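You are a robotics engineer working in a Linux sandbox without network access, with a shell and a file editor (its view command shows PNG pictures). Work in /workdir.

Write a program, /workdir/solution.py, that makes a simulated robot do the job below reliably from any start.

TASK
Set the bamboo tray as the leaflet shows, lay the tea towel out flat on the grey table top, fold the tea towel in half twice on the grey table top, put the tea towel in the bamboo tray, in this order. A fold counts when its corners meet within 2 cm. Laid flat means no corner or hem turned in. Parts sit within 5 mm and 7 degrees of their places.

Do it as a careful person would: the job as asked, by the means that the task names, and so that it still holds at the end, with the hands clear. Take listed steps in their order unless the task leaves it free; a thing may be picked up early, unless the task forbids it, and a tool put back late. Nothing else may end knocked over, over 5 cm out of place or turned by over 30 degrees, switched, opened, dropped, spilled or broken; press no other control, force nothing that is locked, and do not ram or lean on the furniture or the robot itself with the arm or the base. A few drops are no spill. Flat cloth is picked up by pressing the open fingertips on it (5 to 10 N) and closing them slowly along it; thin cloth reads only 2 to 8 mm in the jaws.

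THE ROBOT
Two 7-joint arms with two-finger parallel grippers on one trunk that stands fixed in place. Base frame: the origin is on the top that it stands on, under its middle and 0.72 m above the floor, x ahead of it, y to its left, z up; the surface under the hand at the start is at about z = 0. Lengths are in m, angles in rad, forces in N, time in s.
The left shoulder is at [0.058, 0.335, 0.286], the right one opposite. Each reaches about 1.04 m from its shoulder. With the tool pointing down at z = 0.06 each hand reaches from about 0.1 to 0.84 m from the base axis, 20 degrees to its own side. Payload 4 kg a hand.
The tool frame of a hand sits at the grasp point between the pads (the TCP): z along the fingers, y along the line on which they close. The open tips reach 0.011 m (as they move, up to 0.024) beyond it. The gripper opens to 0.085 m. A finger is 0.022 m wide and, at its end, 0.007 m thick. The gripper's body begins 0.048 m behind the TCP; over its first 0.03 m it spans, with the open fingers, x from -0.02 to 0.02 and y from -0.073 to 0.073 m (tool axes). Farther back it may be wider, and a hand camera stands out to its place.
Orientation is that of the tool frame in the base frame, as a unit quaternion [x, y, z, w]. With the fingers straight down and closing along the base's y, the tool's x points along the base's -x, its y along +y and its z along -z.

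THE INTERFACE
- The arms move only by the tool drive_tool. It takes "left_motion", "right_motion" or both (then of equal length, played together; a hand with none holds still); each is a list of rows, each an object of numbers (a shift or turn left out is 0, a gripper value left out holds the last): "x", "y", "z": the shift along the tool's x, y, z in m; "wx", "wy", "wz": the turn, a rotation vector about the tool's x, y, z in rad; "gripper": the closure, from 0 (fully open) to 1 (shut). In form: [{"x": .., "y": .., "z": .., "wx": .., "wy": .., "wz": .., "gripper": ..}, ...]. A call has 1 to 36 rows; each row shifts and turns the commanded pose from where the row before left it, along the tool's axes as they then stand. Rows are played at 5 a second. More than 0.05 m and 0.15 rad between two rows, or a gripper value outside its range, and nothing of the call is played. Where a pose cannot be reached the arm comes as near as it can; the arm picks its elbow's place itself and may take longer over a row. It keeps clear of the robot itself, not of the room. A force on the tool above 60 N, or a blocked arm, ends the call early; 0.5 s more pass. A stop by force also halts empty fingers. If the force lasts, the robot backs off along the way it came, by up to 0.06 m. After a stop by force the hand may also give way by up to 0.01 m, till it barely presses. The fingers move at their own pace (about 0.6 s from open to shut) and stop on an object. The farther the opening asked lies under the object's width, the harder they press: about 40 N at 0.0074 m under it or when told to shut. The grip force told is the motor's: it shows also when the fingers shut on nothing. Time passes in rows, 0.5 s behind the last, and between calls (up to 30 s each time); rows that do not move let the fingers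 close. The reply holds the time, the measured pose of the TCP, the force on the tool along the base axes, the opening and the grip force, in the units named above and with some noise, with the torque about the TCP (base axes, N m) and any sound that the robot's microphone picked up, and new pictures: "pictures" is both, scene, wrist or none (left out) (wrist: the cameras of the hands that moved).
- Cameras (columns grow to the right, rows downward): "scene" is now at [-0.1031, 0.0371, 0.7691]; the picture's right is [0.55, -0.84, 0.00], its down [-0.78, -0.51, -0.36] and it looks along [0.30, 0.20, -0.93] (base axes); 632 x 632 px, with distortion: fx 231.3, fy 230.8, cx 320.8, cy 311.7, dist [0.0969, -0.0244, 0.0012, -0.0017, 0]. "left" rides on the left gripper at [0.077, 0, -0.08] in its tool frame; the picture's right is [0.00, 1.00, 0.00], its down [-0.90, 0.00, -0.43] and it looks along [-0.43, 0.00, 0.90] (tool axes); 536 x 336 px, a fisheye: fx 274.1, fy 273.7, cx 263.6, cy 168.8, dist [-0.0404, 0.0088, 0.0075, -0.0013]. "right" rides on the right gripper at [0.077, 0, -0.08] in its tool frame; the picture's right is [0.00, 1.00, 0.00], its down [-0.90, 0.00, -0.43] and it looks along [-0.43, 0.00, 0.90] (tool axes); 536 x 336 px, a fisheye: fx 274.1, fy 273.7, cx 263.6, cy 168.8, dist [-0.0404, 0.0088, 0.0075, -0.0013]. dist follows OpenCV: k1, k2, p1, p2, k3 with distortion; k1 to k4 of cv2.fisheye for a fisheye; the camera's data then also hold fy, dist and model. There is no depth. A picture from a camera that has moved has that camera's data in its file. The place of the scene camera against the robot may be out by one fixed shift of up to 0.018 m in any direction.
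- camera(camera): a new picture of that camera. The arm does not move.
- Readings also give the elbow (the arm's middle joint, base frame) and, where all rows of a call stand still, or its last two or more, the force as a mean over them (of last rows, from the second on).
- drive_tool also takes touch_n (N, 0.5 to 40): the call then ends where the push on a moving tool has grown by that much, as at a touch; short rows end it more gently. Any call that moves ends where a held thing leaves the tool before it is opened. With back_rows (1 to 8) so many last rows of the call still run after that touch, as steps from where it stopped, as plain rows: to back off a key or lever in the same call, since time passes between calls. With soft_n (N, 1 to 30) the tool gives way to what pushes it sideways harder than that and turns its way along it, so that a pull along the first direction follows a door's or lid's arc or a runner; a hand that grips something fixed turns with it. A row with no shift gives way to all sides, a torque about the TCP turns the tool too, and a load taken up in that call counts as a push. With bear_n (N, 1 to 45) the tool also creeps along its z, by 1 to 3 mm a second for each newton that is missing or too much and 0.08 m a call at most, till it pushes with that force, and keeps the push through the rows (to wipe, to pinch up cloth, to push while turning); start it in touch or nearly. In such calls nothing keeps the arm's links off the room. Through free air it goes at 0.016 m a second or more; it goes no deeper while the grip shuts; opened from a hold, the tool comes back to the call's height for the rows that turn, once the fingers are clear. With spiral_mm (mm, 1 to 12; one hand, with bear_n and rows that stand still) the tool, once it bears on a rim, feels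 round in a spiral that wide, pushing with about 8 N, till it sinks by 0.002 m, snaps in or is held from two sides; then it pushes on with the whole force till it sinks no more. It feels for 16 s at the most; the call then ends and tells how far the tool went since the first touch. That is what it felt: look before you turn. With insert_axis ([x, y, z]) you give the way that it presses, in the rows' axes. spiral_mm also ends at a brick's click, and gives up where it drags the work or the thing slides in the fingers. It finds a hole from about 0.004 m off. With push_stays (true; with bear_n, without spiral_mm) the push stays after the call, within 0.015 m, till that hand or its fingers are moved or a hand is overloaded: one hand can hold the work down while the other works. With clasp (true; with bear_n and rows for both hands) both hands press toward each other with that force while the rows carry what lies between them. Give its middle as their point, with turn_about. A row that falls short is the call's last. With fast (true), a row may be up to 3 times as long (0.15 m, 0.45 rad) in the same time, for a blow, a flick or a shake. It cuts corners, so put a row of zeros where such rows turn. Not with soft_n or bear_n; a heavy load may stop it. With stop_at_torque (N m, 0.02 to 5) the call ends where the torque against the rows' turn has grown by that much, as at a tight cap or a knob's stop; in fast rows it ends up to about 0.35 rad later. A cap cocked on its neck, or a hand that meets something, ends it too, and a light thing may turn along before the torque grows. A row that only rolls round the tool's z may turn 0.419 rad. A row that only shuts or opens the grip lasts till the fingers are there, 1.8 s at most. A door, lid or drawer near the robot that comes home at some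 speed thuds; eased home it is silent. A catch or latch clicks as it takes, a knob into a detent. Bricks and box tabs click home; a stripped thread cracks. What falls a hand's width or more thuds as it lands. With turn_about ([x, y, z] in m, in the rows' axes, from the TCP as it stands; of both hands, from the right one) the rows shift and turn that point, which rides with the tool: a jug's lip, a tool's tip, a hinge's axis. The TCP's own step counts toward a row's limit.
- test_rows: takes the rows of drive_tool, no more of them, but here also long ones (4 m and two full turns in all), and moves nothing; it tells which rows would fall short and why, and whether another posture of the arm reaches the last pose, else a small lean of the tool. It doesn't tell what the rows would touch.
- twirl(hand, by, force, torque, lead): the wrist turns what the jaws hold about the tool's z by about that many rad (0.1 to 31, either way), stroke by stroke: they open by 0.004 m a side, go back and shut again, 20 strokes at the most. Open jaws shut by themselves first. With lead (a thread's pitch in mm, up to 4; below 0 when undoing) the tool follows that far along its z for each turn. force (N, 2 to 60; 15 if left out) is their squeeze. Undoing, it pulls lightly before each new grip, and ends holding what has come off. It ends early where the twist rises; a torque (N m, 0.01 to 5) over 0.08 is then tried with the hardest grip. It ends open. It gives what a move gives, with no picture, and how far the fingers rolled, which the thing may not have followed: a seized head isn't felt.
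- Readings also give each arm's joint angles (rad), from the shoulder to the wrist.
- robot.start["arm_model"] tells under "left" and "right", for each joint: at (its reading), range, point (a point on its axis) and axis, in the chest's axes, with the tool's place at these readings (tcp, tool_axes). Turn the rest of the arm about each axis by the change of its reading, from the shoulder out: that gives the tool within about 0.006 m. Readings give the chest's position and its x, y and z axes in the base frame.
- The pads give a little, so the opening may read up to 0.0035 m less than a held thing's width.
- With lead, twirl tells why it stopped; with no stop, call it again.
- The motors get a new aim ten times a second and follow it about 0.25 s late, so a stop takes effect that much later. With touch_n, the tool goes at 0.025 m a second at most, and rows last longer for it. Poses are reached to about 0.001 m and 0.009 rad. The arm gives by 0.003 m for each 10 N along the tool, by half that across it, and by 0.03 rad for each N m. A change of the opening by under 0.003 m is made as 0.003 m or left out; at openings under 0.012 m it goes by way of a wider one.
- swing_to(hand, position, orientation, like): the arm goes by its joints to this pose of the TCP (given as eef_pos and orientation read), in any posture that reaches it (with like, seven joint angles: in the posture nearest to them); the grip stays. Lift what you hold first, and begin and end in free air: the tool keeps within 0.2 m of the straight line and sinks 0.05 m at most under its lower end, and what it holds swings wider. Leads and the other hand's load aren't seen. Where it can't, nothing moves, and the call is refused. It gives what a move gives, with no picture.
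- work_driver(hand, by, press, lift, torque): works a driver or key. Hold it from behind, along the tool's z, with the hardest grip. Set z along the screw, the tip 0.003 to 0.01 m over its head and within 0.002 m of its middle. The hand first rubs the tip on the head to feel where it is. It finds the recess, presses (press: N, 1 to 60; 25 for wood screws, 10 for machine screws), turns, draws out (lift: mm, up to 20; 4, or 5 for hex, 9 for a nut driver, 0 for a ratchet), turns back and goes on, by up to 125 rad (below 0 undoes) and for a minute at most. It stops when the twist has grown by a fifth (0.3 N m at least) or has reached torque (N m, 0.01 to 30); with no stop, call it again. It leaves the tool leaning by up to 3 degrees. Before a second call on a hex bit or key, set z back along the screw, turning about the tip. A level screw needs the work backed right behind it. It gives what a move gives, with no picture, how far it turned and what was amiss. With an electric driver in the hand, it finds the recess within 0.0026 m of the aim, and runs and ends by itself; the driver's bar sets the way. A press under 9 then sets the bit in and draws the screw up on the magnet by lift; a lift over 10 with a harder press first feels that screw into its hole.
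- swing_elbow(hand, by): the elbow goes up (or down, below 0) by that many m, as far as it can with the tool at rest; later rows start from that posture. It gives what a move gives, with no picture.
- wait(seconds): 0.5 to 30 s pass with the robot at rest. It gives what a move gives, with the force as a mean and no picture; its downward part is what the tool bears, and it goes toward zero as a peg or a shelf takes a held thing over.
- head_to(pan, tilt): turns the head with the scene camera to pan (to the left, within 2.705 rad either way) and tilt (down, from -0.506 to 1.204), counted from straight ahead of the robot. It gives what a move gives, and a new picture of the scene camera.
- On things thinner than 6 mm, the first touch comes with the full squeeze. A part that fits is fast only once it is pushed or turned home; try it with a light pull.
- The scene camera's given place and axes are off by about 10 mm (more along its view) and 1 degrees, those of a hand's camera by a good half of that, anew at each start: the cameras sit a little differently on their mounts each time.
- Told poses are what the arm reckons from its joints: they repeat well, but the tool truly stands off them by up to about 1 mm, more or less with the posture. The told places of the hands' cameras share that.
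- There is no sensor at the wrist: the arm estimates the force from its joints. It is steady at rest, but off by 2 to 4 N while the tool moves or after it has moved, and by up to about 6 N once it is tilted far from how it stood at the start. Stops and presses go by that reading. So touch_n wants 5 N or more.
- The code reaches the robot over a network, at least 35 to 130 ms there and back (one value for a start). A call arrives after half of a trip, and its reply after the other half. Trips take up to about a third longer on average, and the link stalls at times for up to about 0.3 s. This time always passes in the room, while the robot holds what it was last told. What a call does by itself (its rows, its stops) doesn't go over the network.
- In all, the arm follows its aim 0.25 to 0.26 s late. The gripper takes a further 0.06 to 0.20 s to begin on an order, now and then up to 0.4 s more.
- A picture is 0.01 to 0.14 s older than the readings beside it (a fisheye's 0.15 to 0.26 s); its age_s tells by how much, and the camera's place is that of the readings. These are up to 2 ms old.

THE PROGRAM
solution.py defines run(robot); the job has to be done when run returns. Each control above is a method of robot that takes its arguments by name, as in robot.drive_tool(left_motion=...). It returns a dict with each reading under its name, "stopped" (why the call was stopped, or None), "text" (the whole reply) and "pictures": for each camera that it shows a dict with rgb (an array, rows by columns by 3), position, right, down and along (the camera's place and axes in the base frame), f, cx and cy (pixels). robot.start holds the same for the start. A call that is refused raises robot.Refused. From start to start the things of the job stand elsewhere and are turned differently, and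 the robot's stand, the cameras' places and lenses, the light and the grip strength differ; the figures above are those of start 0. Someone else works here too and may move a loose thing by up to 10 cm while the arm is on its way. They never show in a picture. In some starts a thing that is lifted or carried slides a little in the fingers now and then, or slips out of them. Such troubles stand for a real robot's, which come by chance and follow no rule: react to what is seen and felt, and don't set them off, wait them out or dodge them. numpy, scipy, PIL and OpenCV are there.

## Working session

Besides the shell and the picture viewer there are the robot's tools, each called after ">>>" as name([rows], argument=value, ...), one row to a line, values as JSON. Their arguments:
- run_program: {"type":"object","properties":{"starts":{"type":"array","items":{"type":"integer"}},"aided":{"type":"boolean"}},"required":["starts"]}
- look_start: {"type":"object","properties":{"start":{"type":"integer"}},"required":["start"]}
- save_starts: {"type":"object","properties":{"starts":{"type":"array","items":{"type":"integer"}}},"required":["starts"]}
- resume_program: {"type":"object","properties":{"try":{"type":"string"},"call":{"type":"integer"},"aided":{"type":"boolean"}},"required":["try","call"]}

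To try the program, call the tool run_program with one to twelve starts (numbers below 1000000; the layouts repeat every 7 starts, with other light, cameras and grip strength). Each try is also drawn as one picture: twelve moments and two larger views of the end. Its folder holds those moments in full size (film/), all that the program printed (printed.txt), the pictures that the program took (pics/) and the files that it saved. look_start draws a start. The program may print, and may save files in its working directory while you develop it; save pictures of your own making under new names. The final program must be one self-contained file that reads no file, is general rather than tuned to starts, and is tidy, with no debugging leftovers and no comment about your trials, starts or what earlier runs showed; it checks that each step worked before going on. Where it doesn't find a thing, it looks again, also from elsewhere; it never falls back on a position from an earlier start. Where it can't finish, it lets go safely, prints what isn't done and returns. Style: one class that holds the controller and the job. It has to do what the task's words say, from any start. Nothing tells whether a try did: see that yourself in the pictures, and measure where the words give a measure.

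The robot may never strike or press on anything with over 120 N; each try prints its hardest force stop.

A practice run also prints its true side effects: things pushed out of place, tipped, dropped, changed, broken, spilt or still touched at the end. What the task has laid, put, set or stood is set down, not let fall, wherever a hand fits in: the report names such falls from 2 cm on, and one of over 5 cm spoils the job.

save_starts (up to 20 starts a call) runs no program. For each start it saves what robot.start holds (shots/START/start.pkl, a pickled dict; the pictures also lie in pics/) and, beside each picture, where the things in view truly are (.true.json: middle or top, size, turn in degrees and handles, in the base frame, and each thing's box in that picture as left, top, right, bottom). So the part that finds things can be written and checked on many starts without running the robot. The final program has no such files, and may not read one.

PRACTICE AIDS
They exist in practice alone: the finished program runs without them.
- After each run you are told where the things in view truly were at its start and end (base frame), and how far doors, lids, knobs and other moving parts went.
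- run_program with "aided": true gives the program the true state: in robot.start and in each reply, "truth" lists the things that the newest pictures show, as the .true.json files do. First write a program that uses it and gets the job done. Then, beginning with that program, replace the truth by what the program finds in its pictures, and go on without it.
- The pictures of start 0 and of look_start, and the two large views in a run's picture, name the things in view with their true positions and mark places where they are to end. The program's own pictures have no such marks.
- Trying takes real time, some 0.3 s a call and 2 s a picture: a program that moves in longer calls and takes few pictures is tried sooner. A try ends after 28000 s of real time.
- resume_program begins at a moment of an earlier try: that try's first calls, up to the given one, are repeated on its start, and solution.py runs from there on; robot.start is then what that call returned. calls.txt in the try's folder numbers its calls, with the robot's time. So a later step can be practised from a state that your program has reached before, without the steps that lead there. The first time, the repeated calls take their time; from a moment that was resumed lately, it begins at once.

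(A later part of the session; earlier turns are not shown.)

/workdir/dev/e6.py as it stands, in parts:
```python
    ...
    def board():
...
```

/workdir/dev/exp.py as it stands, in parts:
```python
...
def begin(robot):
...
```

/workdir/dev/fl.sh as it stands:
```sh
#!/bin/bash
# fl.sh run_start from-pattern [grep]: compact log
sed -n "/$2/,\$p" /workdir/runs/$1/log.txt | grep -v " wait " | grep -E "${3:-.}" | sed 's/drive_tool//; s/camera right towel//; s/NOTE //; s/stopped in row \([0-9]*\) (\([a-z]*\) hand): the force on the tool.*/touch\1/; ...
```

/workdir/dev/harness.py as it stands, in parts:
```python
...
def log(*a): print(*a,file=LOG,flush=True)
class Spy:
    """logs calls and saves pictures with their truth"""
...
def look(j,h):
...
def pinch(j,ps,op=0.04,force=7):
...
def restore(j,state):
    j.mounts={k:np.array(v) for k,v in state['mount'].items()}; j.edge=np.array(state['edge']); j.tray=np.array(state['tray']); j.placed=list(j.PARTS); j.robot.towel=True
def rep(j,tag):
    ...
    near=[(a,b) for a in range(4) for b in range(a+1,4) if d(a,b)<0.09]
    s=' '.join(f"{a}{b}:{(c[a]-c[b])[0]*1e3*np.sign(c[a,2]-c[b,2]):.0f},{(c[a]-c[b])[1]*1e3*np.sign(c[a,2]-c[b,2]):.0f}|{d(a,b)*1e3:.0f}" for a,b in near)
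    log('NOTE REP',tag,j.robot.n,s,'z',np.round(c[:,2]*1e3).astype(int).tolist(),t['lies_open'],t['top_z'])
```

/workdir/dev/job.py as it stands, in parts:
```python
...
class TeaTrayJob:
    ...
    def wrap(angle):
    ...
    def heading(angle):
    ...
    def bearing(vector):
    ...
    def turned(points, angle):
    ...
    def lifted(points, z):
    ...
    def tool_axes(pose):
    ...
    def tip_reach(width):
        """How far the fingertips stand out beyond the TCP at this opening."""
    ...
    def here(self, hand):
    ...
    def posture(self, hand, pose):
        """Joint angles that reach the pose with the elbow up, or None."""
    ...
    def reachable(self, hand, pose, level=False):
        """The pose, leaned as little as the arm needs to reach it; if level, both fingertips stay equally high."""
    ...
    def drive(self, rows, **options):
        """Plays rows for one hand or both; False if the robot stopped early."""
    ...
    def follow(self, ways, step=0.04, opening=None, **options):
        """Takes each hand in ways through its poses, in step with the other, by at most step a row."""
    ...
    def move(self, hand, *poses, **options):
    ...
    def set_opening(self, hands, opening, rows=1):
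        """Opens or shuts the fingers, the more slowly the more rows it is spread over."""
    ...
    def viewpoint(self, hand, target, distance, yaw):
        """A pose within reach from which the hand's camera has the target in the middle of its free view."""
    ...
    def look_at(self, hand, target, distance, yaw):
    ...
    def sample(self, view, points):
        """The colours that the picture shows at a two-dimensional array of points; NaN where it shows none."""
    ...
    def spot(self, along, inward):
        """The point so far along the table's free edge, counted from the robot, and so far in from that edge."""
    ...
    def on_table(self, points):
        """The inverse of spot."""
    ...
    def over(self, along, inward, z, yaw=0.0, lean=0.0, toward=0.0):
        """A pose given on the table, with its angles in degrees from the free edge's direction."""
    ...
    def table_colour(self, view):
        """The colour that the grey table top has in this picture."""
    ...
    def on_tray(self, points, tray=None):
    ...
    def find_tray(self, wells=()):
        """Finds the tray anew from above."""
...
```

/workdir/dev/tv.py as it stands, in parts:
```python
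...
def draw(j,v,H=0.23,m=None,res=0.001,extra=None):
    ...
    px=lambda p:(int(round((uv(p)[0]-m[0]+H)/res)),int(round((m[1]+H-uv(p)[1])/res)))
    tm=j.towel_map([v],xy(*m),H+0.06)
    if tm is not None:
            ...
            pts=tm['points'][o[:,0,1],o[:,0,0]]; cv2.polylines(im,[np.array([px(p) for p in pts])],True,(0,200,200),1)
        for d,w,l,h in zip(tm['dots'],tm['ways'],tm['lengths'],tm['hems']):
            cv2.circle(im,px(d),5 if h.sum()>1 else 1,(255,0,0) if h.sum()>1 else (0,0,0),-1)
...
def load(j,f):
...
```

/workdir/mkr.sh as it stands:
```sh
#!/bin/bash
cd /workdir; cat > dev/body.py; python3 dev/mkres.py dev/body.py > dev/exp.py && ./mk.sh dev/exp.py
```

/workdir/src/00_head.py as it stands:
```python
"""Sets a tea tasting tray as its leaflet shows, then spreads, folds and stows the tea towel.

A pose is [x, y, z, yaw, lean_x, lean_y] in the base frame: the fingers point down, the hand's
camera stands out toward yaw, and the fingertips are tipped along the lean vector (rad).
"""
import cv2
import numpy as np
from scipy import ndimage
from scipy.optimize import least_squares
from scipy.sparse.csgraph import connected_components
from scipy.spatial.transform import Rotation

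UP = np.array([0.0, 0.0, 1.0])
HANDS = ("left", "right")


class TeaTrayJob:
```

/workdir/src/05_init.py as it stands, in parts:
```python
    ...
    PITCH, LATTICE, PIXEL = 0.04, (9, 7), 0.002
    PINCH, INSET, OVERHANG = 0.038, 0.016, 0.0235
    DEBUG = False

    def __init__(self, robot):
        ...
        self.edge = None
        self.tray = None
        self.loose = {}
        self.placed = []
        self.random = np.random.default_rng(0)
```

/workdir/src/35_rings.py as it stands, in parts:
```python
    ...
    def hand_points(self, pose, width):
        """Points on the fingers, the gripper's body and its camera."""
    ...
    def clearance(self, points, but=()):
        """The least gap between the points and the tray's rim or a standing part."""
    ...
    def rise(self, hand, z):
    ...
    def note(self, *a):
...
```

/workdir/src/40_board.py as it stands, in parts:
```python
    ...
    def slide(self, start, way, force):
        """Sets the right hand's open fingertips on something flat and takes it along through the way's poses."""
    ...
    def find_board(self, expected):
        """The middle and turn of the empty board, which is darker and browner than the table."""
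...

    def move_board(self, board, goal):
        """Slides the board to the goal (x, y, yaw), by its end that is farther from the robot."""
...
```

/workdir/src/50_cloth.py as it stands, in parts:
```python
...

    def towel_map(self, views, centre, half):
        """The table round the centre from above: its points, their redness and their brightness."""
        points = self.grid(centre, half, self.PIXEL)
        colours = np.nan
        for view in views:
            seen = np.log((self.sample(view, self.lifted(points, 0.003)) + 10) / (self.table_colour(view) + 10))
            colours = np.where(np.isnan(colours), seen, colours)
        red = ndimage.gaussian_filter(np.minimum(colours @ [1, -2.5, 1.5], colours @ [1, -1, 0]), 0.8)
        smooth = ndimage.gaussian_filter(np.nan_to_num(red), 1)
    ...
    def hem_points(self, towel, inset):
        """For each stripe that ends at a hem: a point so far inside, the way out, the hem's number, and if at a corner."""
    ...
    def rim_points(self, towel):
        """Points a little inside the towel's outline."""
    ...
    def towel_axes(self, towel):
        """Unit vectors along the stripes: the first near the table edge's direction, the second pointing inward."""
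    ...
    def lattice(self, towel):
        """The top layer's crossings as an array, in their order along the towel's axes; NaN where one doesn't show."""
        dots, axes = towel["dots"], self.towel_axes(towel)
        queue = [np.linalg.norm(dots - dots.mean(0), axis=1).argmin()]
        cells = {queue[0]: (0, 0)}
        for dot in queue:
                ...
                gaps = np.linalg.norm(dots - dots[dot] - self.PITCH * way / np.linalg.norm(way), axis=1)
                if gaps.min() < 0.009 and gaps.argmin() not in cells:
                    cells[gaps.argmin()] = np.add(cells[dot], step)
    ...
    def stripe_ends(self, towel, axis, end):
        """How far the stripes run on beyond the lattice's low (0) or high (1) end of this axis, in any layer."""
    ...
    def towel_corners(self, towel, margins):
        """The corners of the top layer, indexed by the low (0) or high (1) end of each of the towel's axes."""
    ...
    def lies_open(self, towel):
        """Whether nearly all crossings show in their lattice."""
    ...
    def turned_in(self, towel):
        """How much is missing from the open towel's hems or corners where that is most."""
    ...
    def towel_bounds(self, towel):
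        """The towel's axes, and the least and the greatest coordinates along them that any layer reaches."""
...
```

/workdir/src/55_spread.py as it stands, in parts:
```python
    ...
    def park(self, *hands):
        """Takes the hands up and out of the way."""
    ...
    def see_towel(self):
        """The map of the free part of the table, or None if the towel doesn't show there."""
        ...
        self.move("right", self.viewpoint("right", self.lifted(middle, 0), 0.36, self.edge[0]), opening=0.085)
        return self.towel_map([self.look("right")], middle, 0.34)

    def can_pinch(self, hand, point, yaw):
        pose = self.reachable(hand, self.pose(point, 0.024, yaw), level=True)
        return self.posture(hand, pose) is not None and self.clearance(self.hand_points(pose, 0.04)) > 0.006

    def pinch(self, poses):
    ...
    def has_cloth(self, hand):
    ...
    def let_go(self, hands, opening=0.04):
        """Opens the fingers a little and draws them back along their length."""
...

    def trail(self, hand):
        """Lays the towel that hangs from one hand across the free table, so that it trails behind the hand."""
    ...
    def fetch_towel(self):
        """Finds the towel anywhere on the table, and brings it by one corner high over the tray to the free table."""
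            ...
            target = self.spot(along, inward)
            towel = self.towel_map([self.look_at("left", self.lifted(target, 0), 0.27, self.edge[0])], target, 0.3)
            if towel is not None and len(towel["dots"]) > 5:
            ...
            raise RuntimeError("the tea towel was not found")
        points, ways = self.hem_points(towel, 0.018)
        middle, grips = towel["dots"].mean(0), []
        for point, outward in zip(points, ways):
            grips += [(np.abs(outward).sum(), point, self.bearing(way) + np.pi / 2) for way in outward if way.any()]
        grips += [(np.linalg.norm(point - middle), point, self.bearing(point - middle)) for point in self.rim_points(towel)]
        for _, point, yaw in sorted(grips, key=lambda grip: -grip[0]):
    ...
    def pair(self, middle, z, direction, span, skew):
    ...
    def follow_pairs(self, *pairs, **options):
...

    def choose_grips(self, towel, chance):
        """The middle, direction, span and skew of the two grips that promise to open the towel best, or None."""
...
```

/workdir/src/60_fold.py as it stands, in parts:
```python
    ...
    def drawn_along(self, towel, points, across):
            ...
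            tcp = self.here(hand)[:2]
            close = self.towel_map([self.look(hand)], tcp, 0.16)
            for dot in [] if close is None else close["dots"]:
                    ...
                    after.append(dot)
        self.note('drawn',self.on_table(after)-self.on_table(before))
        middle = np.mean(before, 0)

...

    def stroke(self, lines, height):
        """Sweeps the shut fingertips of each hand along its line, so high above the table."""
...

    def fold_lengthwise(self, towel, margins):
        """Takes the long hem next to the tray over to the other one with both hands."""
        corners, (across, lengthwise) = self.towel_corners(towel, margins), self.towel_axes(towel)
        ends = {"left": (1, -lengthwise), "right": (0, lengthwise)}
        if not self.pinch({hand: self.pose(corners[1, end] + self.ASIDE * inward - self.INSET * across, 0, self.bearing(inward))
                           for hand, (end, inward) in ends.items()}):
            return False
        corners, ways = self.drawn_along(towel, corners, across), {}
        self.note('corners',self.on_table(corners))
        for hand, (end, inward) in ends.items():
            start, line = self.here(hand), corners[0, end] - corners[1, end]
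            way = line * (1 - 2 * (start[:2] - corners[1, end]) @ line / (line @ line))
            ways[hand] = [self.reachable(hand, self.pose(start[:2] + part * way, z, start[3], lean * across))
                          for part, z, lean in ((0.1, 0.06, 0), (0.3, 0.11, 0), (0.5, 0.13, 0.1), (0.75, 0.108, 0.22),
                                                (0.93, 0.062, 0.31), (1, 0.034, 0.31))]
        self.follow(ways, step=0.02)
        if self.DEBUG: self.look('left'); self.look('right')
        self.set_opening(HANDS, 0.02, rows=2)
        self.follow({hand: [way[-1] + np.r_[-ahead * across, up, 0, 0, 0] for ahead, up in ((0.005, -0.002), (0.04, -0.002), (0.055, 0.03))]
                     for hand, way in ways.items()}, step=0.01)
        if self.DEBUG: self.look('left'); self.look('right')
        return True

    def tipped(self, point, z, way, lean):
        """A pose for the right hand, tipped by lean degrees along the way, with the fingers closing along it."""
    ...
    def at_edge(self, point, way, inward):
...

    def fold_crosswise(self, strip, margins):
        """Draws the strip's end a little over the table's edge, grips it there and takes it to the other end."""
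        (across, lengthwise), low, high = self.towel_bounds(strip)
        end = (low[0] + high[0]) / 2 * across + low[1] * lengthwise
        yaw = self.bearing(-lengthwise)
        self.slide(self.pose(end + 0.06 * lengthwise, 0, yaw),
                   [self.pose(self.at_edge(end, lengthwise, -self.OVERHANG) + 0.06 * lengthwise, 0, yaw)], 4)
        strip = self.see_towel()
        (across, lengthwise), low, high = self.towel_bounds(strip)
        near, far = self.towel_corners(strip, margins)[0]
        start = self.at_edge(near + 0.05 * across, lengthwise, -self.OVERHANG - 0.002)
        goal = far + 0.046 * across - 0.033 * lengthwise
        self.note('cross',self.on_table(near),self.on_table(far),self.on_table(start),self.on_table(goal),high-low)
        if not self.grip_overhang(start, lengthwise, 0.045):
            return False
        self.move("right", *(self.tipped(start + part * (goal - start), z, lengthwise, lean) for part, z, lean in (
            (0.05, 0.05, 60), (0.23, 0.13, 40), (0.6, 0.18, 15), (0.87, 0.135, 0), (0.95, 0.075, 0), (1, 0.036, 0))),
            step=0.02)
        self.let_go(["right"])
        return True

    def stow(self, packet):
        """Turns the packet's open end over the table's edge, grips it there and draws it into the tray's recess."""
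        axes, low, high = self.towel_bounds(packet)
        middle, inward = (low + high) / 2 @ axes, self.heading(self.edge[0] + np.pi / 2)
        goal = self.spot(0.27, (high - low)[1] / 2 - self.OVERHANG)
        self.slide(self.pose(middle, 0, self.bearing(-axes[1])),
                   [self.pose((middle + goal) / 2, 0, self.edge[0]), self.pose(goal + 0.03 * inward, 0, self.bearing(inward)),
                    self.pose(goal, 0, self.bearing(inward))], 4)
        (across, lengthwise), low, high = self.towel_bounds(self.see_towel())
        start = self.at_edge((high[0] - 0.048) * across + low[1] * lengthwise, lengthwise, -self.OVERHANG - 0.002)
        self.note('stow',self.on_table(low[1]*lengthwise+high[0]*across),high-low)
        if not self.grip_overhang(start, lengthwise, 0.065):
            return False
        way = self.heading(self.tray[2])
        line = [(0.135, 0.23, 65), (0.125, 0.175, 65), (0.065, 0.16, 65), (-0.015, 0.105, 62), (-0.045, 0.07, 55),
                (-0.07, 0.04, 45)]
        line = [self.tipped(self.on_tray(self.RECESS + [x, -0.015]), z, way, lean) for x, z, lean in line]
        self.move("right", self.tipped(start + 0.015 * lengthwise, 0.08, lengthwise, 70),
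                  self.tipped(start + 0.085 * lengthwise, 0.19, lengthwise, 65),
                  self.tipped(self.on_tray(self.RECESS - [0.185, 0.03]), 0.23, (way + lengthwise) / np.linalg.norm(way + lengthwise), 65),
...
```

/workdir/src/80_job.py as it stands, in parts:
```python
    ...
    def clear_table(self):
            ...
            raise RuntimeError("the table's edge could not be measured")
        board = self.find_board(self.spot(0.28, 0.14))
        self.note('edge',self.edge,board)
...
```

```bash
cd /workdir; python3 - <<'E'
p='/workdir/src/50_cloth.py'; s=open(p).read()
s=s.replace("def towel_map(self, views, centre, half):","def towel_map(self, view, centre, half, z=0.003):")
a=s.index("        colours = np.nan\n"); b=s.index("        red = ndimage")
s=s[:a]+"        colours = np.log((self.sample(view, self.lifted(points, z)) + 10) / (self.table_colour(view) + 10))\n"+s[b:]
s=s.replace('''        dots, axes = towel["dots"], self.towel_axes(towel)
        queue''','''        dots, axes = towel["dots"], self.towel_axes(towel)
        drooping = self.on_table(dots)[:, 1] < 0.002
        queue''')
s=s.replace("if gaps.min() < 0.009 and gaps.argmin() not in cells:","if gaps.min() < 0.009 and gaps.argmin() not in cells and not drooping[gaps.argmin()]:")
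s+='''
    def is_folded(self, towel, size, corners):
        """Whether the folded towel has this size, and its layers meet at these corners (ends: top layer's margins)."""
        if towel is None or min(towel["lattice"].shape[:2]) < 3:
            return False
        _, low, high = self.towel_bounds(towel)
        gaps = [self.stripe_ends(towel, axis, ends[axis])[-ends[1 - axis]] - margins[axis]
                for ends, margins in corners.items() for axis in (0, 1)]
        self.note('folded', (high - low - size) * 1e3, np.array(gaps) * 1e3, towel['lattice'].shape)
        return np.abs(high - low - size).max() < 0.024 and np.abs(gaps).max() < 0.02
'''
open(p,'w').write(s)

p='/workdir/src/55_spread.py'; s=open(p).read()
s=s.replace('self.towel_map([self.look("right")], middle, 0.34)','self.towel_map(self.look("right"), middle, 0.34)')
s=s.replace('self.towel_map([self.look_at("left", self.lifted(target, 0), 0.27, self.edge[0])], target, 0.3)','self.towel_map(self.look_at("left", self.lifted(target, 0), 0.27, self.edge[0]), target, 0.3)')
s=s.replace('''        return self.posture(hand, pose) is not None and self.clearance(self.hand_points(pose, 0.04)) > 0.006
''','''        points = self.hand_points(pose, self.PINCH)
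        off_board = np.abs(self.turned(points[points[:, 2] < 0.01, :2] - self.board[:2], -self.board[2])) > self.BOARD + 0.005
        return off_board.any(1).all() and self.clearance(points) > 0.006 and self.posture(hand, pose) is not None
''')
s=s.replace('''    def trail(self, hand):''','''    def comb_out(self, hands, forward):
        """Lets go of a hem just above the table, and brushes its pinched end forward with the rear finger."""
        self.set_opening(hands, 0.02, rows=2)
        self.follow({hand: [self.reachable(hand, self.here(hand) + np.r_[ahead * forward, up, 0, 0, 0])
                            for ahead, up in ((0.005, -0.002), (0.037, -0.002), (0.037, 0.04))] for hand in hands}, step=0.01)

    def tips_at(self, hand, point, z, yaw):
        """A pose within reach that has the lowest edge of the shut fingertips at this point and height."""
        pose = self.reachable(hand, self.pose(point, z + 0.024, yaw))
        axes = self.tool_axes(pose)
        pose[:3] = self.lifted(point, z + np.abs(axes[2, :2]) @ [0.011, 0.007]) - self.tip_reach(0) * axes[:, 2]
        return pose

    def smooth(self, corners, across):
        """Strokes both ends of a long hem outward with the shut fingers, and presses its corners flat."""
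        ways = {}
        for hand, (corner, other) in (("right", corners), ("left", corners[::-1])):
            inward = self.heading(self.bearing(other - corner))
            start, end = corner + 0.04 * across + 0.08 * inward, corner + 0.016 * (across + inward)
            ways[hand] = [self.tips_at(hand, point, z, self.bearing(inward) + 0.6)
                          for point, z in ((start, 0.06), (start, 0.0055), (end, 0.0055), (end, 0.06))]
        self.follow({hand: way[:1] for hand, way in ways.items()}, opening=0)
        self.follow({hand: way[1:3] for hand, way in ways.items()}, step=0.01)
        self.drive({hand: [{}] * 4 for hand in HANDS}, bear_n=8)
        self.follow({hand: way[3:] for hand, way in ways.items()}, step=0.02)

    def trail(self, hand):''')
s=s.replace('''        points, ways = self.hem_points(towel, 0.018)
        middle, grips = towel["dots"].mean(0), []
        for point, outward in zip(points, ways):
            grips += [(np.abs(outward).sum(), point, self.bearing(way) + np.pi / 2) for way in outward if way.any()]
''','''        middle = towel["dots"].mean(0)
        grips = [(1 + corner + np.linalg.norm(point - middle), point, self.bearing(way) + np.pi / 2)
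                 for point, way, _, corner in zip(*self.hem_points(towel, 0.018))]
''')
a=s.index("    def choose_grips(")
s=s[:a]+'''    def choose_grips(self, towel, avoided, chance):
        """The middle, direction, span and skew of the two grips that promise to open the towel best, or None.

        The ends of a long stretch of one hem are best, and more so if laying it down doesn't turn the towel over.
        """
        grips = list(zip(*self.hem_points(towel, 0.015))) + [(point, 0, -1, False) for point in self.rim_points(towel)]
        grips = [grip for grip in grips if np.all(np.abs(self.on_table(grip[0]) - [0.285, 0.222]) < 0.217)]
        slant, options = self.edge[0] + np.pi / 4, []
        for (first, way, hem, corner), (second, _, other_hem, other_corner) in combinations(grips, 2):
            span, direction = np.linalg.norm(first - second), slant + self.wrap(2 * (self.bearing(first - second) - slant)) / 2
            score = 0.45 * span
            if hem == other_hem >= 0:
                same_side_up = (way @ self.heading(direction + np.pi / 2) > 0) == (span < self.LONG_SPAN)
                score = span + 0.06 * corner + 0.06 * other_corner + 0.03 * same_side_up
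            score -= 0.06 * sum(np.linalg.norm(point - place) < 0.05 for point in (first, second) for place in avoided)
            if span > 0.15:
                options.append((score + chance * self.random.random(), (first + second) / 2, direction, span))
        for score, middle, direction, span in sorted(options, key=lambda option: -option[0])[:80]:
            skew = 0.45 * (span < 0.225)
            if all(self.can_pinch(hand, pose[:2], pose[3])
                   for hand, pose in self.pair(middle, 0.024, direction, span, skew).items()):
                self.note('grips',score,self.on_table(middle),np.degrees(direction-self.edge[0]),span)
                return middle, direction, span, skew
        return None

    def lay_out(self, middle, direction, span, skew):
        """Lifts the towel with both hands, pulls it taut between them and lays it down behind them."""
        if not self.pinch(self.pair(middle, 0.024, direction, span, skew)):
            return
        centre, slant = self.spot(0.3, 0.18), self.edge[0] + np.pi / 4
        self.follow_pairs(self.pair(middle, 0.12, direction, span, skew),
                          self.pair((middle + centre) / 2, 0.28, (direction + slant) / 2, span, skew),
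                          self.pair(centre, 0.4, slant, span, skew))
        if all(self.has_cloth(hand) for hand in HANDS):
            self.follow_pairs(self.pair(centre, 0.4, slant, 0.44, skew), step=0.002, touch_n=5)
        span = np.linalg.norm(self.here("left")[:2] - self.here("right")[:2]) - 0.006
        self.note('span',span,self.width('left'),self.width('right'))
        if span > self.LONG_SPAN:
            inward = 0.357 - span / 2
            start, end, direction, drop = self.spot(0.11, inward), self.spot(0.4, inward), np.pi / 2, 0.27
        else:
            start, end, direction, drop = self.spot(0.29, -0.02), self.spot(0.29, 0.357), 0, 0.35
        if all(self.has_cloth(hand) for hand in HANDS):
            way = [(0, drop + 0.04), (0.1, drop + 0.01), (0.3, 0.85 * drop), (0.7, 0.4 * drop), (1, 0.034)]
            self.follow_pairs(*(self.pair(start + part * (end - start), z, self.edge[0] + direction, span, skew)
                                for part, z in way), step=0.03)
        self.lay_down(self.heading(self.bearing(end - start)))

    def lay_down(self, forward):
        """Ends a move with both hands; where one has lost its hold, the other lays the towel down by itself."""
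        holders = [hand for hand in HANDS if self.has_cloth(hand)]
        if len(holders) == 2 and self.here("left")[2] < 0.05:
            self.comb_out(HANDS, forward)
            return True
        idle = [hand for hand in HANDS if hand not in holders[:1]]
        self.let_go(idle)
        self.park(*idle)
        for hand in holders[:1]:
            self.trail(hand)
        return False

    def lies_ready(self, towel):
        """Whether the towel lies open on the free table, with its long sides across the table's edge."""
        if towel is None or not self.lies_open(towel):
            return False
        along, inward = self.on_table(self.towel_corners(towel, self.margins(towel))).T
        self.note('ready',along,inward)
        return 0.108 < along.min() < along.max() < 0.455 and 0.0 < inward.min() < inward.max() < 0.42 \\
            and np.ptp(inward) > np.ptp(along) + 0.04

    def spread_towel(self):
        """Picks the towel up and lays it down till it lies flat; gives its map."""
        avoided = []
        for attempt in range(20):
            self.park("left")
            towel = self.see_towel()
            if self.lies_ready(towel):
                corners, across = self.towel_corners(towel, self.margins(towel)), self.towel_axes(towel)[0]
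                self.smooth(corners[0], across)
                self.smooth(corners[1], -across)
                self.park("left")
                towel = self.see_towel()
                if self.lies_ready(towel) and self.turned_in(towel) < 0.011 + 0.0003 * attempt:
                    return towel
            stuck = towel is None or (attempt % 6 == 5 and len(towel["dots"]) < 0.7 * np.prod(self.LATTICE))
            grips = None if stuck else self.choose_grips(towel, avoided, 0.01 * attempt)
            if grips is None:
                self.fetch_towel()
                avoided = []
            else:
                self.lay_out(*grips)
                avoided = [self.here(hand)[:2] for hand in HANDS]
        raise RuntimeError("the tea towel could not be laid flat")
'''
open(p,'w').write(s)
p='/workdir/src/00_head.py'; s=open(p).read()
s=s.replace("import cv2","from itertools import combinations\n\nimport cv2"); open(p,'w').write(s)
p='/workdir/src/05_init.py'; s=open(p).read()
s=s.replace("    PINCH, INSET, OVERHANG = 0.038, 0.016, 0.0235\n    DEBUG = False\n","""    # The opening for a pinch, the least span of a grip on a long hem, and how far an end is drawn over the table's edge.
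    PINCH, LONG_SPAN, OVERHANG = 0.038, 0.285, 0.0235
""").replace("        self.tray = None\n","        self.tray = None\n        self.board = None\n")
open(p,'w').write(s)

p='/workdir/src/60_fold.py'; s=open(p).read()
s=s.replace("self.towel_map([self.look(hand)], tcp, 0.16)","self.towel_map(self.look(hand), tcp, 0.16)")
s=s.replace("        self.note('drawn',self.on_table(after)-self.on_table(before))\n","        if len(before) < 4:\n            return points + 0.015 * across\n")
a=s.index("    def stroke("); b=s.index("    def tipped(")
s=s[:a]+'''    def fold_lengthwise(self, towel, margins):
        """Takes the long hem next to the tray over to the other one with both hands; False if they got no hold."""
        corners, (across, lengthwise) = self.towel_corners(towel, margins), self.towel_axes(towel)
        ends = {"left": (1, -lengthwise), "right": (0, lengthwise)}
        if not self.pinch({hand: self.pose(corners[1, end] + 0.045 * inward - 0.016 * across, 0, self.bearing(inward))
                           for hand, (end, inward) in ends.items()}):
            return False
        corners, ways = self.drawn_along(towel, corners, across), {}
        self.note('corners',self.on_table(corners))
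        for hand, (end, inward) in ends.items():
            start, line = self.here(hand), corners[0, end] - corners[1, end]
            way = line * (1 - 2 * (start[:2] - corners[1, end]) @ line / (line @ line)) - 0.004 * across
            ways[hand] = [self.reachable(hand, self.pose(start[:2] + part * way, z, start[3], lean * across))
                          for part, z, lean in ((0.1, 0.06, 0), (0.3, 0.11, 0), (0.5, 0.13, 0.1), (0.75, 0.108, 0.22),
                                                (0.93, 0.062, 0.31), (1, 0.034, 0.31))]
        self.follow(ways, step=0.02)
        if self.lay_down(-across):
            self.smooth(corners[0] - 0.004 * across, across)
        return True

'''+s[b:]
a=s.index("    def fold_crosswise(")
s=s[:a]+'''    def fold_crosswise(self, strip, margins):
        """Draws the strip's end a little over the table's edge, grips it there and takes it to the other end."""
        for _ in range(3):
            (across, lengthwise), low, high = self.towel_bounds(strip)
            near, far = self.strip_corners(strip, margins)
            end, yaw = near + 0.07 * across, self.bearing(-lengthwise)
            self.slide(self.pose(end + 0.06 * lengthwise, 0, yaw),
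                       [self.pose(self.at_edge(end, lengthwise, -self.OVERHANG) + 0.06 * lengthwise, 0, yaw)], 4)
            strip = self.see_towel()
            if strip is None or min(strip["lattice"].shape[:2]) < 3:
                return
            near, far = self.strip_corners(strip, margins)
            lengthwise = self.heading(self.bearing(far - near))
            across = self.turned(lengthwise, -np.pi / 2)
            start = self.at_edge(near + 0.05 * across, lengthwise, -self.OVERHANG - 0.002)
            self.note('cross',self.on_table(near),self.on_table(far),self.on_table(start))
            if abs(self.on_table(near + 0.05 * across)[1] + self.OVERHANG) < 0.008 and self.grip_overhang(start, lengthwise, 0.045):
                break
        else:
            return
        goal = far + 0.05 * across - (0.031 + (start - near) @ lengthwise) * lengthwise
        way = [(0.05, 0.05, 60), (0.23, 0.13, 40), (0.6, 0.18, 15), (0.87, 0.135, 0), (0.95, 0.075, 0), (1, 0.036, 0)]
        self.move("right", *(self.tipped(start + part * (goal - start), z, lengthwise, lean) for part, z, lean in way), step=0.02)
        self.let_go(["right"])

    def strip_corners(self, strip, margins):
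        """The open corners of the once folded towel, as if its near end didn't droop over the table's edge."""
        unseen = (max(self.LATTICE) - strip["lattice"].shape[1]) * self.PITCH
        return self.towel_corners(strip, np.array([margins[0, ::-1], margins[1] + [unseen, 0]]))[0]

    def stow(self, packet):
        """Turns the packet's open end over the table's edge, grips it there and draws it into the tray's recess."""
        self.find_tray()
        self.park("left")
        axes, low, high = self.towel_bounds(packet)
        middle, inward = (low + high) / 2 @ axes, self.heading(self.edge[0] + np.pi / 2)
        goal = self.spot(0.27, (high - low)[1] / 2 - self.OVERHANG)
        self.slide(self.pose(middle, 0, self.bearing(-axes[1])),
                   [self.pose((middle + goal) / 2, 0, self.edge[0]), self.pose(goal + 0.03 * inward, 0, self.bearing(inward)),
                    self.pose(goal, 0, self.bearing(inward))], 4)
        packet = self.see_towel()
        if packet is None:
            return
        (across, lengthwise), low, high = self.towel_bounds(packet)
        start = self.at_edge((high[0] - 0.048) * across + low[1] * lengthwise, lengthwise, -self.OVERHANG - 0.002)
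        self.note('stow',self.on_table(low[1]*lengthwise+high[0]*across),high-low)
        if not self.grip_overhang(start, lengthwise, 0.065):
            return
        way = self.heading(self.tray[2])
        line = [(0.135, 0.23, 65), (0.125, 0.175, 65), (0.065, 0.16, 65), (-0.015, 0.105, 62), (-0.045, 0.07, 55),
                (-0.07, 0.04, 45)]
        line = [self.tipped(self.on_tray(self.RECESS + [x, -0.015]), z, way, lean) for x, z, lean in line]
        halfway = self.heading(self.bearing(way + lengthwise))
        if self.move("right", self.tipped(start + 0.015 * lengthwise, 0.08, lengthwise, 70),
                     self.tipped(start + 0.085 * lengthwise, 0.19, lengthwise, 65),
                     self.tipped(self.on_tray(self.RECESS - [0.185, 0.03]), 0.23, halfway, 65), line[0]):
            self.move("right", *line[1:], step=0.02)
        self.let_go(["right"], 0.025)

    def see_recess(self):
        """The map of the tray's recess, or None unless the towel lies all inside the tray."""
        middle = self.on_tray(self.RECESS)
        self.rise("right", 0.2)
        self.move("right", self.viewpoint("right", self.lifted(middle, 0), 0.28, self.tray[2]), opening=0.085)
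        towel = self.towel_map(self.look("right"), middle, 0.24, 0.012)
        if towel is None or not towel["stripes"].any():
            return None
        places = np.abs(self.turned(towel["points"][towel["stripes"]] - self.tray[:2], -self.tray[2]))
        self.note('recess',self.TRAY-np.percentile(places, 99.8, axis=0))
        return towel if np.all(np.percentile(places, 99.8, axis=0) < self.TRAY) else None

    def fold_and_stow(self):
        """Takes the towel from any state through all its steps; False as soon as one has not worked."""
        for _ in range(4):
            towel = self.spread_towel()
            margins = self.margins(towel)
            self.mark('FLAT')
            if self.fold_lengthwise(towel, margins):
                break
        (back, front), (near, far) = margins
        width, length = self.PITCH * np.sort(self.LATTICE)
        self.park("left")
        strip = self.see_towel()
        self.mark('FOLD1')
        if not self.is_folded(strip, (width / 2, length), {(0, 0): (front, near), (0, 1): (front, far)}):
            return False
        self.fold_crosswise(strip, margins)
        packet = self.see_towel()
        self.mark('FOLD2')
        if not self.is_folded(packet, (width / 2, length / 2), {(0, 1): (back, near)}):
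            return False
        self.stow(packet)
        packet = self.see_recess()
        self.mark('STOWED')
        return self.is_folded(packet, (length / 2, width / 2), {(0, 0): (near, back)})
'''
s=s.replace("            (across, lengthwise), low, high = self.towel_bounds(strip)\n            near","            across, lengthwise = self.towel_axes(strip)\n            near")
open(p,'w').write(s)

p='/workdir/src/40_board.py'; s=open(p).read()
a=s.index("    def move_board(")
s=s[:a]+'''    def move_board(self, goal):
        """Slides the board to the goal (x, y, yaw), by its end that is farther from the robot."""
        for _ in range(4):
            start, end = (self.pose(place[:2] + 0.07 * self.heading(place[2]), 0, place[2]) for place in (self.board, goal))
            self.slide(start, [end], 12)
            self.board = self.find_board(goal)
            self.note('board',self.board,goal)
            if np.linalg.norm(self.board[:2] - goal[:2]) < 0.02 and abs(self.board[2] - goal[2]) < 0.2:
                return
        raise RuntimeError("the parts board could not be slid")
'''
open(p,'w').write(s)
p='/workdir/src/35_rings.py'; s=open(p).read()
s+='''
    def mark(self, tag):
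        rep(self, tag)
'''
open(p,'w').write(s)
p='/workdir/src/80_job.py'; s=open(p).read()
a=s.index("        board = self.find_board(self.spot(0.28")
s=s[:a]+'''        home = self.board = self.find_board(self.spot(0.28, 0.14))
        self.note('edge',self.edge,home)
        self.move_board(np.r_[self.spot(-0.01, 0.125), self.edge[0]])
        return home

    def put_away_towel(self):
        for _ in range(4):
            self.fetch_towel()
            if self.fold_and_stow():
                return
        raise RuntimeError("the tea towel could not be folded neatly and stowed")

    def do_job(self):
        self.survey()
        self.set_tray()
        home = self.clear_table()
        self.robot.towel = True; self.mark('TRAYDONE')
        self.put_away_towel()
        self.board = self.find_board(self.board)
        self.move_board(home)
        self.park("right")
'''
open(p,'w').write(s)
E
sed -i 's/j.towel_map(\[v\],/j.towel_map(v,/' dev/*.py
python3 - <<'E'
p='/workdir/dev/tv.py'; s=open(p).read()
s=s.replace("tm['lengths'],tm['hems']):","tm['lengths'],tm['hems']>=0):"); open(p,'w').write(s)
p='/workdir/dev/harness.py'; s=open(p).read()
s=s.replace("j.placed=list(j.PARTS); j.robot.towel=True","j.placed=list(j.PARTS); j.robot.towel=True; j.board=np.r_[j.spot(-0.01,0.125),j.edge[0]]")
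s=s.replace('''f"{a}{b}:{(c[a]-c[b])[0]*1e3*np.sign(c[a,2]-c[b,2]):.0f},{''','''f"{a}{b}:{(c[a]-c[b])[0]*1e3*np.sign(c[a,2]-c[b,2]):.0f}/{''')
open(p,'w').write(s)
E
cat > dev/b1.py <<'E'
def run(robot):
    r,j=begin(robot); log('NOTE result',j.fold_and_stow())
E
./mkr.sh < dev/b1.py; cat > dev/full.py <<'E'
def run(robot):
    r=Spy(robot); j=r.job=TeaTrayJob(r); j.do_job()
E
```

```text
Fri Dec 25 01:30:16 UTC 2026
```

>>> resume_program(try="035_start19", call=264, aided=true)

```text
start 19: the program ran to its end; ended at 579 s after 58 calls; force stops 0; side effects: none; picture: runs/043_start19/film.png
truly, at the start (base frame, m): brewing cup middle [0.388, 0.118, 0.037], turned 35.0 degrees; steel infuser middle [0.258, 0.025, 0.032], turned 35.0 degrees; china lid middle [0.379, 0.01, 0.021], turned 35.0 degrees; tasting bowl middle [0.306, -0.042, 0.027], turned 35.0 degrees; sample jar middle [0.446, 0.054, 0.032], turned 35.0 degrees; sand timer middle [0.32, 0.075, 0.042], turned 35.0 degrees; tea towel middle [0.588, 0.655, 0.017], its own corners [[0.648, 0.542, 0.001], [0.746, 0.611, 0.001], [0.558, 0.821, 0.001], [0.446, 0.727, 0.001]], 43% lying open; grey table top top [0.235, 0.289, 0.0], turned -135.0 degrees; bamboo tray top [0.589, 0.309, 0.006], turned 45.0 degrees; tasting leaflet middle [0.223, 0.575, 0.133], turned 53.0 degrees; bamboo tray middle [0.56, 0.338, 0.012], turned 45.0 degrees; short parts board middle [0.346, 0.039, 0.003], turned 35.0 degrees
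truly, at the end (base frame, m): brewing cup middle [0.413, 0.355, 0.037], turned 60.0 degrees; steel infuser middle [0.413, 0.355, 0.052], turned 92.0 degrees; china lid middle [0.414, 0.355, 0.086], turned 68.0 degrees; tasting bowl middle [0.469, 0.41, 0.027], turned 65.0 degrees; sample jar middle [0.517, 0.458, 0.032], turned 59.0 degrees; sand timer middle [0.554, 0.495, 0.042], turned 64.0 degrees; tea towel middle [0.244, 0.037, 0.01], its own corners [[0.127, 0.061, 0.001], [0.143, 0.041, 0.002], [0.133, 0.05, 0.027], [0.225, -0.068, 0.001]], 30% lying open; grey table top top [0.235, 0.289, 0.0], turned -135.0 degrees; bamboo tray top [0.589, 0.309, 0.006], turned 45.0 degrees; bamboo tray middle [0.56, 0.338, 0.012], turned 45.0 degrees; tasting leaflet middle [0.223, 0.575, 0.133], turned 53.0 degrees
```

```bash
cd /workdir; r=$(ls runs | tail -1); W=200 dev/fl.sh $r '^1 ' 'NOTE|right towel'
```

```text
5  [[.158 .024 .001] [.433 .035 .004] [.45 -.317 .008] [.173 -.322 .001]] 1.0 .011
ready [[.1705 .4494] [.1516 .4308]] [[.0362 .0434] [.3925 .3989]]
18  [[.158 .032 .001] [.432 .039 .005] [.45 -.317 .005] [.173 -.321 .001]] 1.0 .007
ready [[.1699 .4496] [.1518 .4308]] [[.0376 .0454] [.3937 .4]]
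missing [4.0 .0 1.0 3.0 -1.0 1.0 3.0 3.0 1.0 1.0]
REP FLAT 18  z [1 5 5 1] 1.0 .007
25  [[.173 .032 .001] [.424 .021 .013] [.45 -.289 .021] [.192 -.321 .001]] .91 .021
corners [[[.1909 .0384] [.17 .3942]] [[.4704 .0483] [.4489 .4028]]]
37  [[.116 .025 .001] [.12 .001 .003] [.163 -.32 .014] [.16 -.324 .001]] .51 .019
REP FOLD1 37 01:4/-24|24 23:4/4|14 z [1 3 14 1] .51 .019
folded [2.7313 -2.4454] [2.0 1.0 .0 -9.0] [4.0 9.0 2.0]
46  [[.128 -.042 .001] [.131 -.066 .003] [.173 -.391 -.017] [.17 -.38 -.026]] .49 .019
cross [.1711 -.0361] [.1224 .3096] [.2201 -.0255]
57  [[.133 -.047 .001] [.13 -.072 .002] [.129 -.059 .027] [.111 -.207 .001]] .3 .047
REP FOLD2 57 01:-3/-25|26 02:-4/-12|29 12:-1/13|28 z [1 2 27 1] .3 .047
result False
```

```bash
cd /workdir; W=200 dev/fl.sh 043_start19 '^25 ' | grep -v NOTE | sed -n '3,12p;22,32p'; python3 dev/tz.py 4 0.2 0.001 043_start19:18 043_start19:37 043_start19:46 043_start19:57
```

```text
26  t519/91  l[.2021 -.0148 .0315] w.0031 F[.5 .8 1.1] r[.2196 -.2794 .0286] w.0031 F[-1.0 4.3 -.2] 
27  t520/95  l[.2022 -.0148 .0316] w.0204 F[.2 .9 .7] r[.2196 -.2792 .0288] w.0201 F[-1.1 3.9 -.3] 
28  t523/102  l[.1655 -.0163 .0715] w.0204 F[-.6 .6 -.3] r[.1826 -.2808 .0684] w.0201 F[-1.2 1.5 -2.8] 
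29  t525/104  l[.2106 -.0457 .0839] w.0 F[-.7 -.1 1.8] r[.2226 -.2413 .0836] w.0 F[-.6 .9 -2.5] 
30  t528/109  l[.1809 .0136 .0317] w.0 F[.4 .1 -1.2] r[.2018 -.3072 .0294] w.0 F[-1.5 .7 -.1] 
31  t530/113 {bear_n: 8} l[.1814 .014 .027] w.0 F[-1.6 .1 1.6] r[.2019 -.3073 .0262] w.0 F[-.9 .6 8.6] 
32  t531/116  l[.182 .0146 .0831] w.0 F[1.1 -.1 .0] r[.2021 -.307 .082] w.0 F[-.3 1.5 -3.0] 
33  t535/119  l[.6807 -.0203 .3294] w.0847 F[.4 -.8 -.9] 
34  t536/120  r[.2019 -.3071 .1499] w.0 F[-1.9 -.6 -3.1] 
35  t540/123  r[.3504 -.1619 .361] w.0847 F[-1.5 1.4 -1.7] 
44  t555/143  r[.3502 -.1613 .3604] w.0847 F[-.6 .2 -2.5] 
46  [[.128 -.042 .001] [.131 -.066 .003] [.173 -.391 -.017] [.17 -.38 -.026]] .49 .019
cross [.1711 -.0361] [.1224 .3096] [.2201 -.0255]
47  t557/146  r[.3499 -.1615 .3599] w.0847 F[-.9 .5 -1.7] 
48  t561/149  r[.2273 -.4378 .0126] w.0449 F[-.4 -2.4 .3] 
49  t563/150  r[.2205 -.3864 .0068] w.0449 F[.7 -1.6 1.6] 
50  t565/157  r[.2201 -.3876 .0069] w.0024 F[2.1 -2.7 2.5] 
51  t572/175  r[.1772 -.0779 .0369] w.0024 F[-.1 2.6 .0] 
52  t573/179  r[.1771 -.0779 .0368] w.0405 F[.4 2.5 .0] 
53  t574/182  r[.1766 -.0783 .0875] w.0405 F[.0 1.2 -3.2] 
54  t575/183  r[.1766 -.0788 .1497] w.0405 F[-1.6 3.2 -2.6] 
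```

View /workdir/v/a.png

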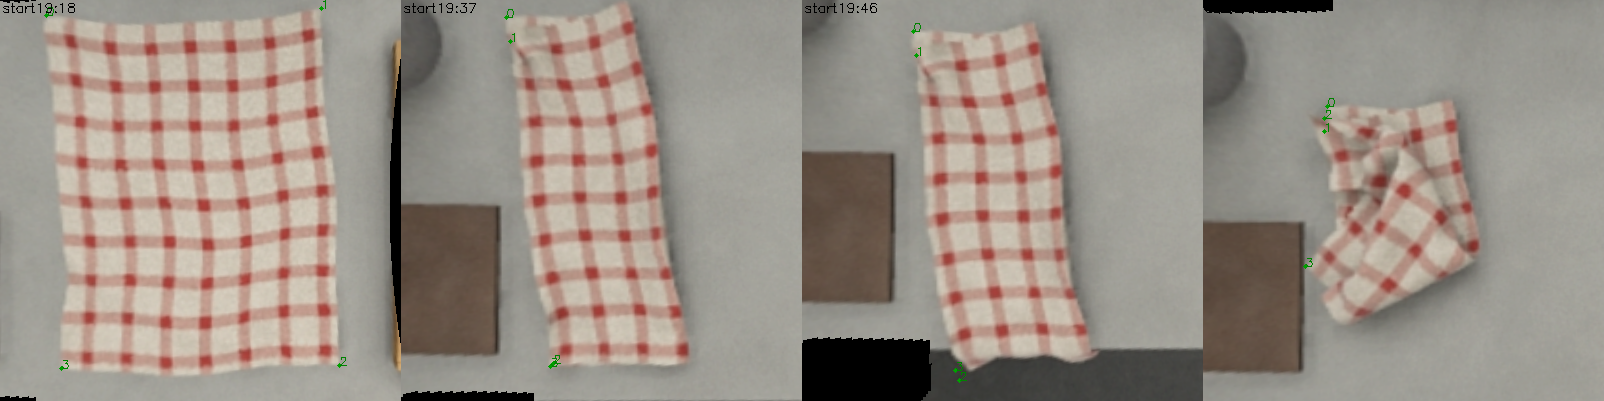

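```bash
cd /workdir; python3 - <<'E'
import json,glob
for t in json.load(open(glob.glob('shots/0/pics/*scene.true.json')[0] if glob.glob('shots/0/pics/*scene.true.json') else glob.glob('shots/0/**/*scene*.true.json',recursive=True)[0])):
    if 'table' in str(t) or 'timer' in str(t) or 'jar' in str(t): print(t)
E
for r in runs/03[45]_* runs/02[5-9]* runs/03[0-3]*; do [ -f $r/log.txt ] && grep -E "r\[0\.[0-9]+, -0\.3[789][0-9]*, 0\.00[5-8][0-9]*\] w0\.0(0|1)" $r/log.txt | sed "s,^,$r ,; s/ F.*//"; done | cut -c6-; python3 - <<'E'
import glob,pickle,numpy as np
for R in sorted(glob.glob('/workdir/runs/035_*')):
    d=pickle.load(open(sorted(glob.glob(R+'/p0*.pkl'))[-1],'rb')); e=d['edge']; print(R[-8:],[round((e[1]+np.sin(e[0]-np.pi/4)*u+0.3575)*1e3,1) for u in (0.1,0.25,0.45)])
E
```

```text
035_start16 284 drive_tool t543/818  r[0.2061, -0.3857, 0.0075] w0.0021
035_start16 305 drive_tool t587/913  r[0.2903, -0.3851, 0.0079] w0.0032
035_start17 326 drive_tool t666/1043  r[0.2316, -0.3872, 0.0069] w0.0032
035_start17 347 drive_tool t715/1138  r[0.2848, -0.3881, 0.006] w0.0041
035_start19 288 drive_tool t520/727  r[0.2417, -0.3868, 0.007] w0.0024
035_start19 309 drive_tool t564/812  r[0.3019, -0.3863, 0.0083] w0.0037
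026_start5 16 drive_tool t457/36  r[0.2434, -0.3858, 0.0076] w0.0029
029_start5 13 drive_tool t500/69  r[0.2705, -0.3856, 0.0076] w0.0044
_start14 [np.float64(-5.8), np.float64(-3.1), np.float64(0.4)]
_start15 [np.float64(-2.7), np.float64(-2.8), np.float64(-2.9)]
_start16 [np.float64(-1.6), np.float64(-2.2), np.float64(-3.1)]
_start17 [np.float64(-5.3), np.float64(-5.3), np.float64(-5.3)]
_start18 [np.float64(-2.8), np.float64(-3.1), np.float64(-3.5)]
_start19 [np.float64(-4.1), np.float64(-3.9), np.float64(-3.7)]
_start20 [np.float64(-3.1), np.float64(-3.4), np.float64(-3.8)]
```

```bash
cd /workdir; python3 - <<'E'
import pickle,glob
d=pickle.load(open('runs/035_start16/start.pkl','rb'))
for t in d['truth']:
    if any(k in t['name'] for k in('table','timer','jar','cup','infuser','lid','bowl')): print({k:v for k,v in t.items() if k not in('box',)})
E
python3 dev/raw.py 2 1.2 043_start19 37 46
```

```text
{'name': 'brewing cup', 'centre': [0.408, 0.128, 0.037], 'size': [0.056, 0.056, 0.062], 'yaw': 36.0, 'tilt': 0, 'foot_top_z': [0.006, 0.068]}
{'name': 'steel infuser', 'centre': [0.279, 0.033, 0.032], 'size': [0.058, 0.057, 0.052], 'yaw': 36.0, 'tilt': 0, 'foot_top_z': [0.006, 0.058]}
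{'name': 'china lid', 'centre': [0.4, 0.02, 0.021], 'size': [0.058, 0.058, 0.029], 'yaw': 36.0, 'tilt': 0, 'foot_top_z': [0.006, 0.035]}
{'name': 'tasting bowl', 'centre': [0.328, -0.033, 0.027], 'size': [0.058, 0.057, 0.042], 'yaw': 36.0, 'tilt': 0, 'foot_top_z': [0.006, 0.048]}
{'name': 'sample jar', 'centre': [0.467, 0.065, 0.032], 'size': [0.032, 0.032, 0.052], 'yaw': 36.0, 'tilt': 0, 'foot_top_z': [0.006, 0.058]}
{'name': 'sand timer', 'centre': [0.341, 0.084, 0.042], 'size': [0.022, 0.022, 0.072], 'yaw': 36.0, 'tilt': 0, 'foot_top_z': [0.006, 0.078]}
{'name': 'grey table top', 'top': [0.235, 0.288, 0.0], 'size': [1.22, 0.79], 'yaw': -135.0}
```

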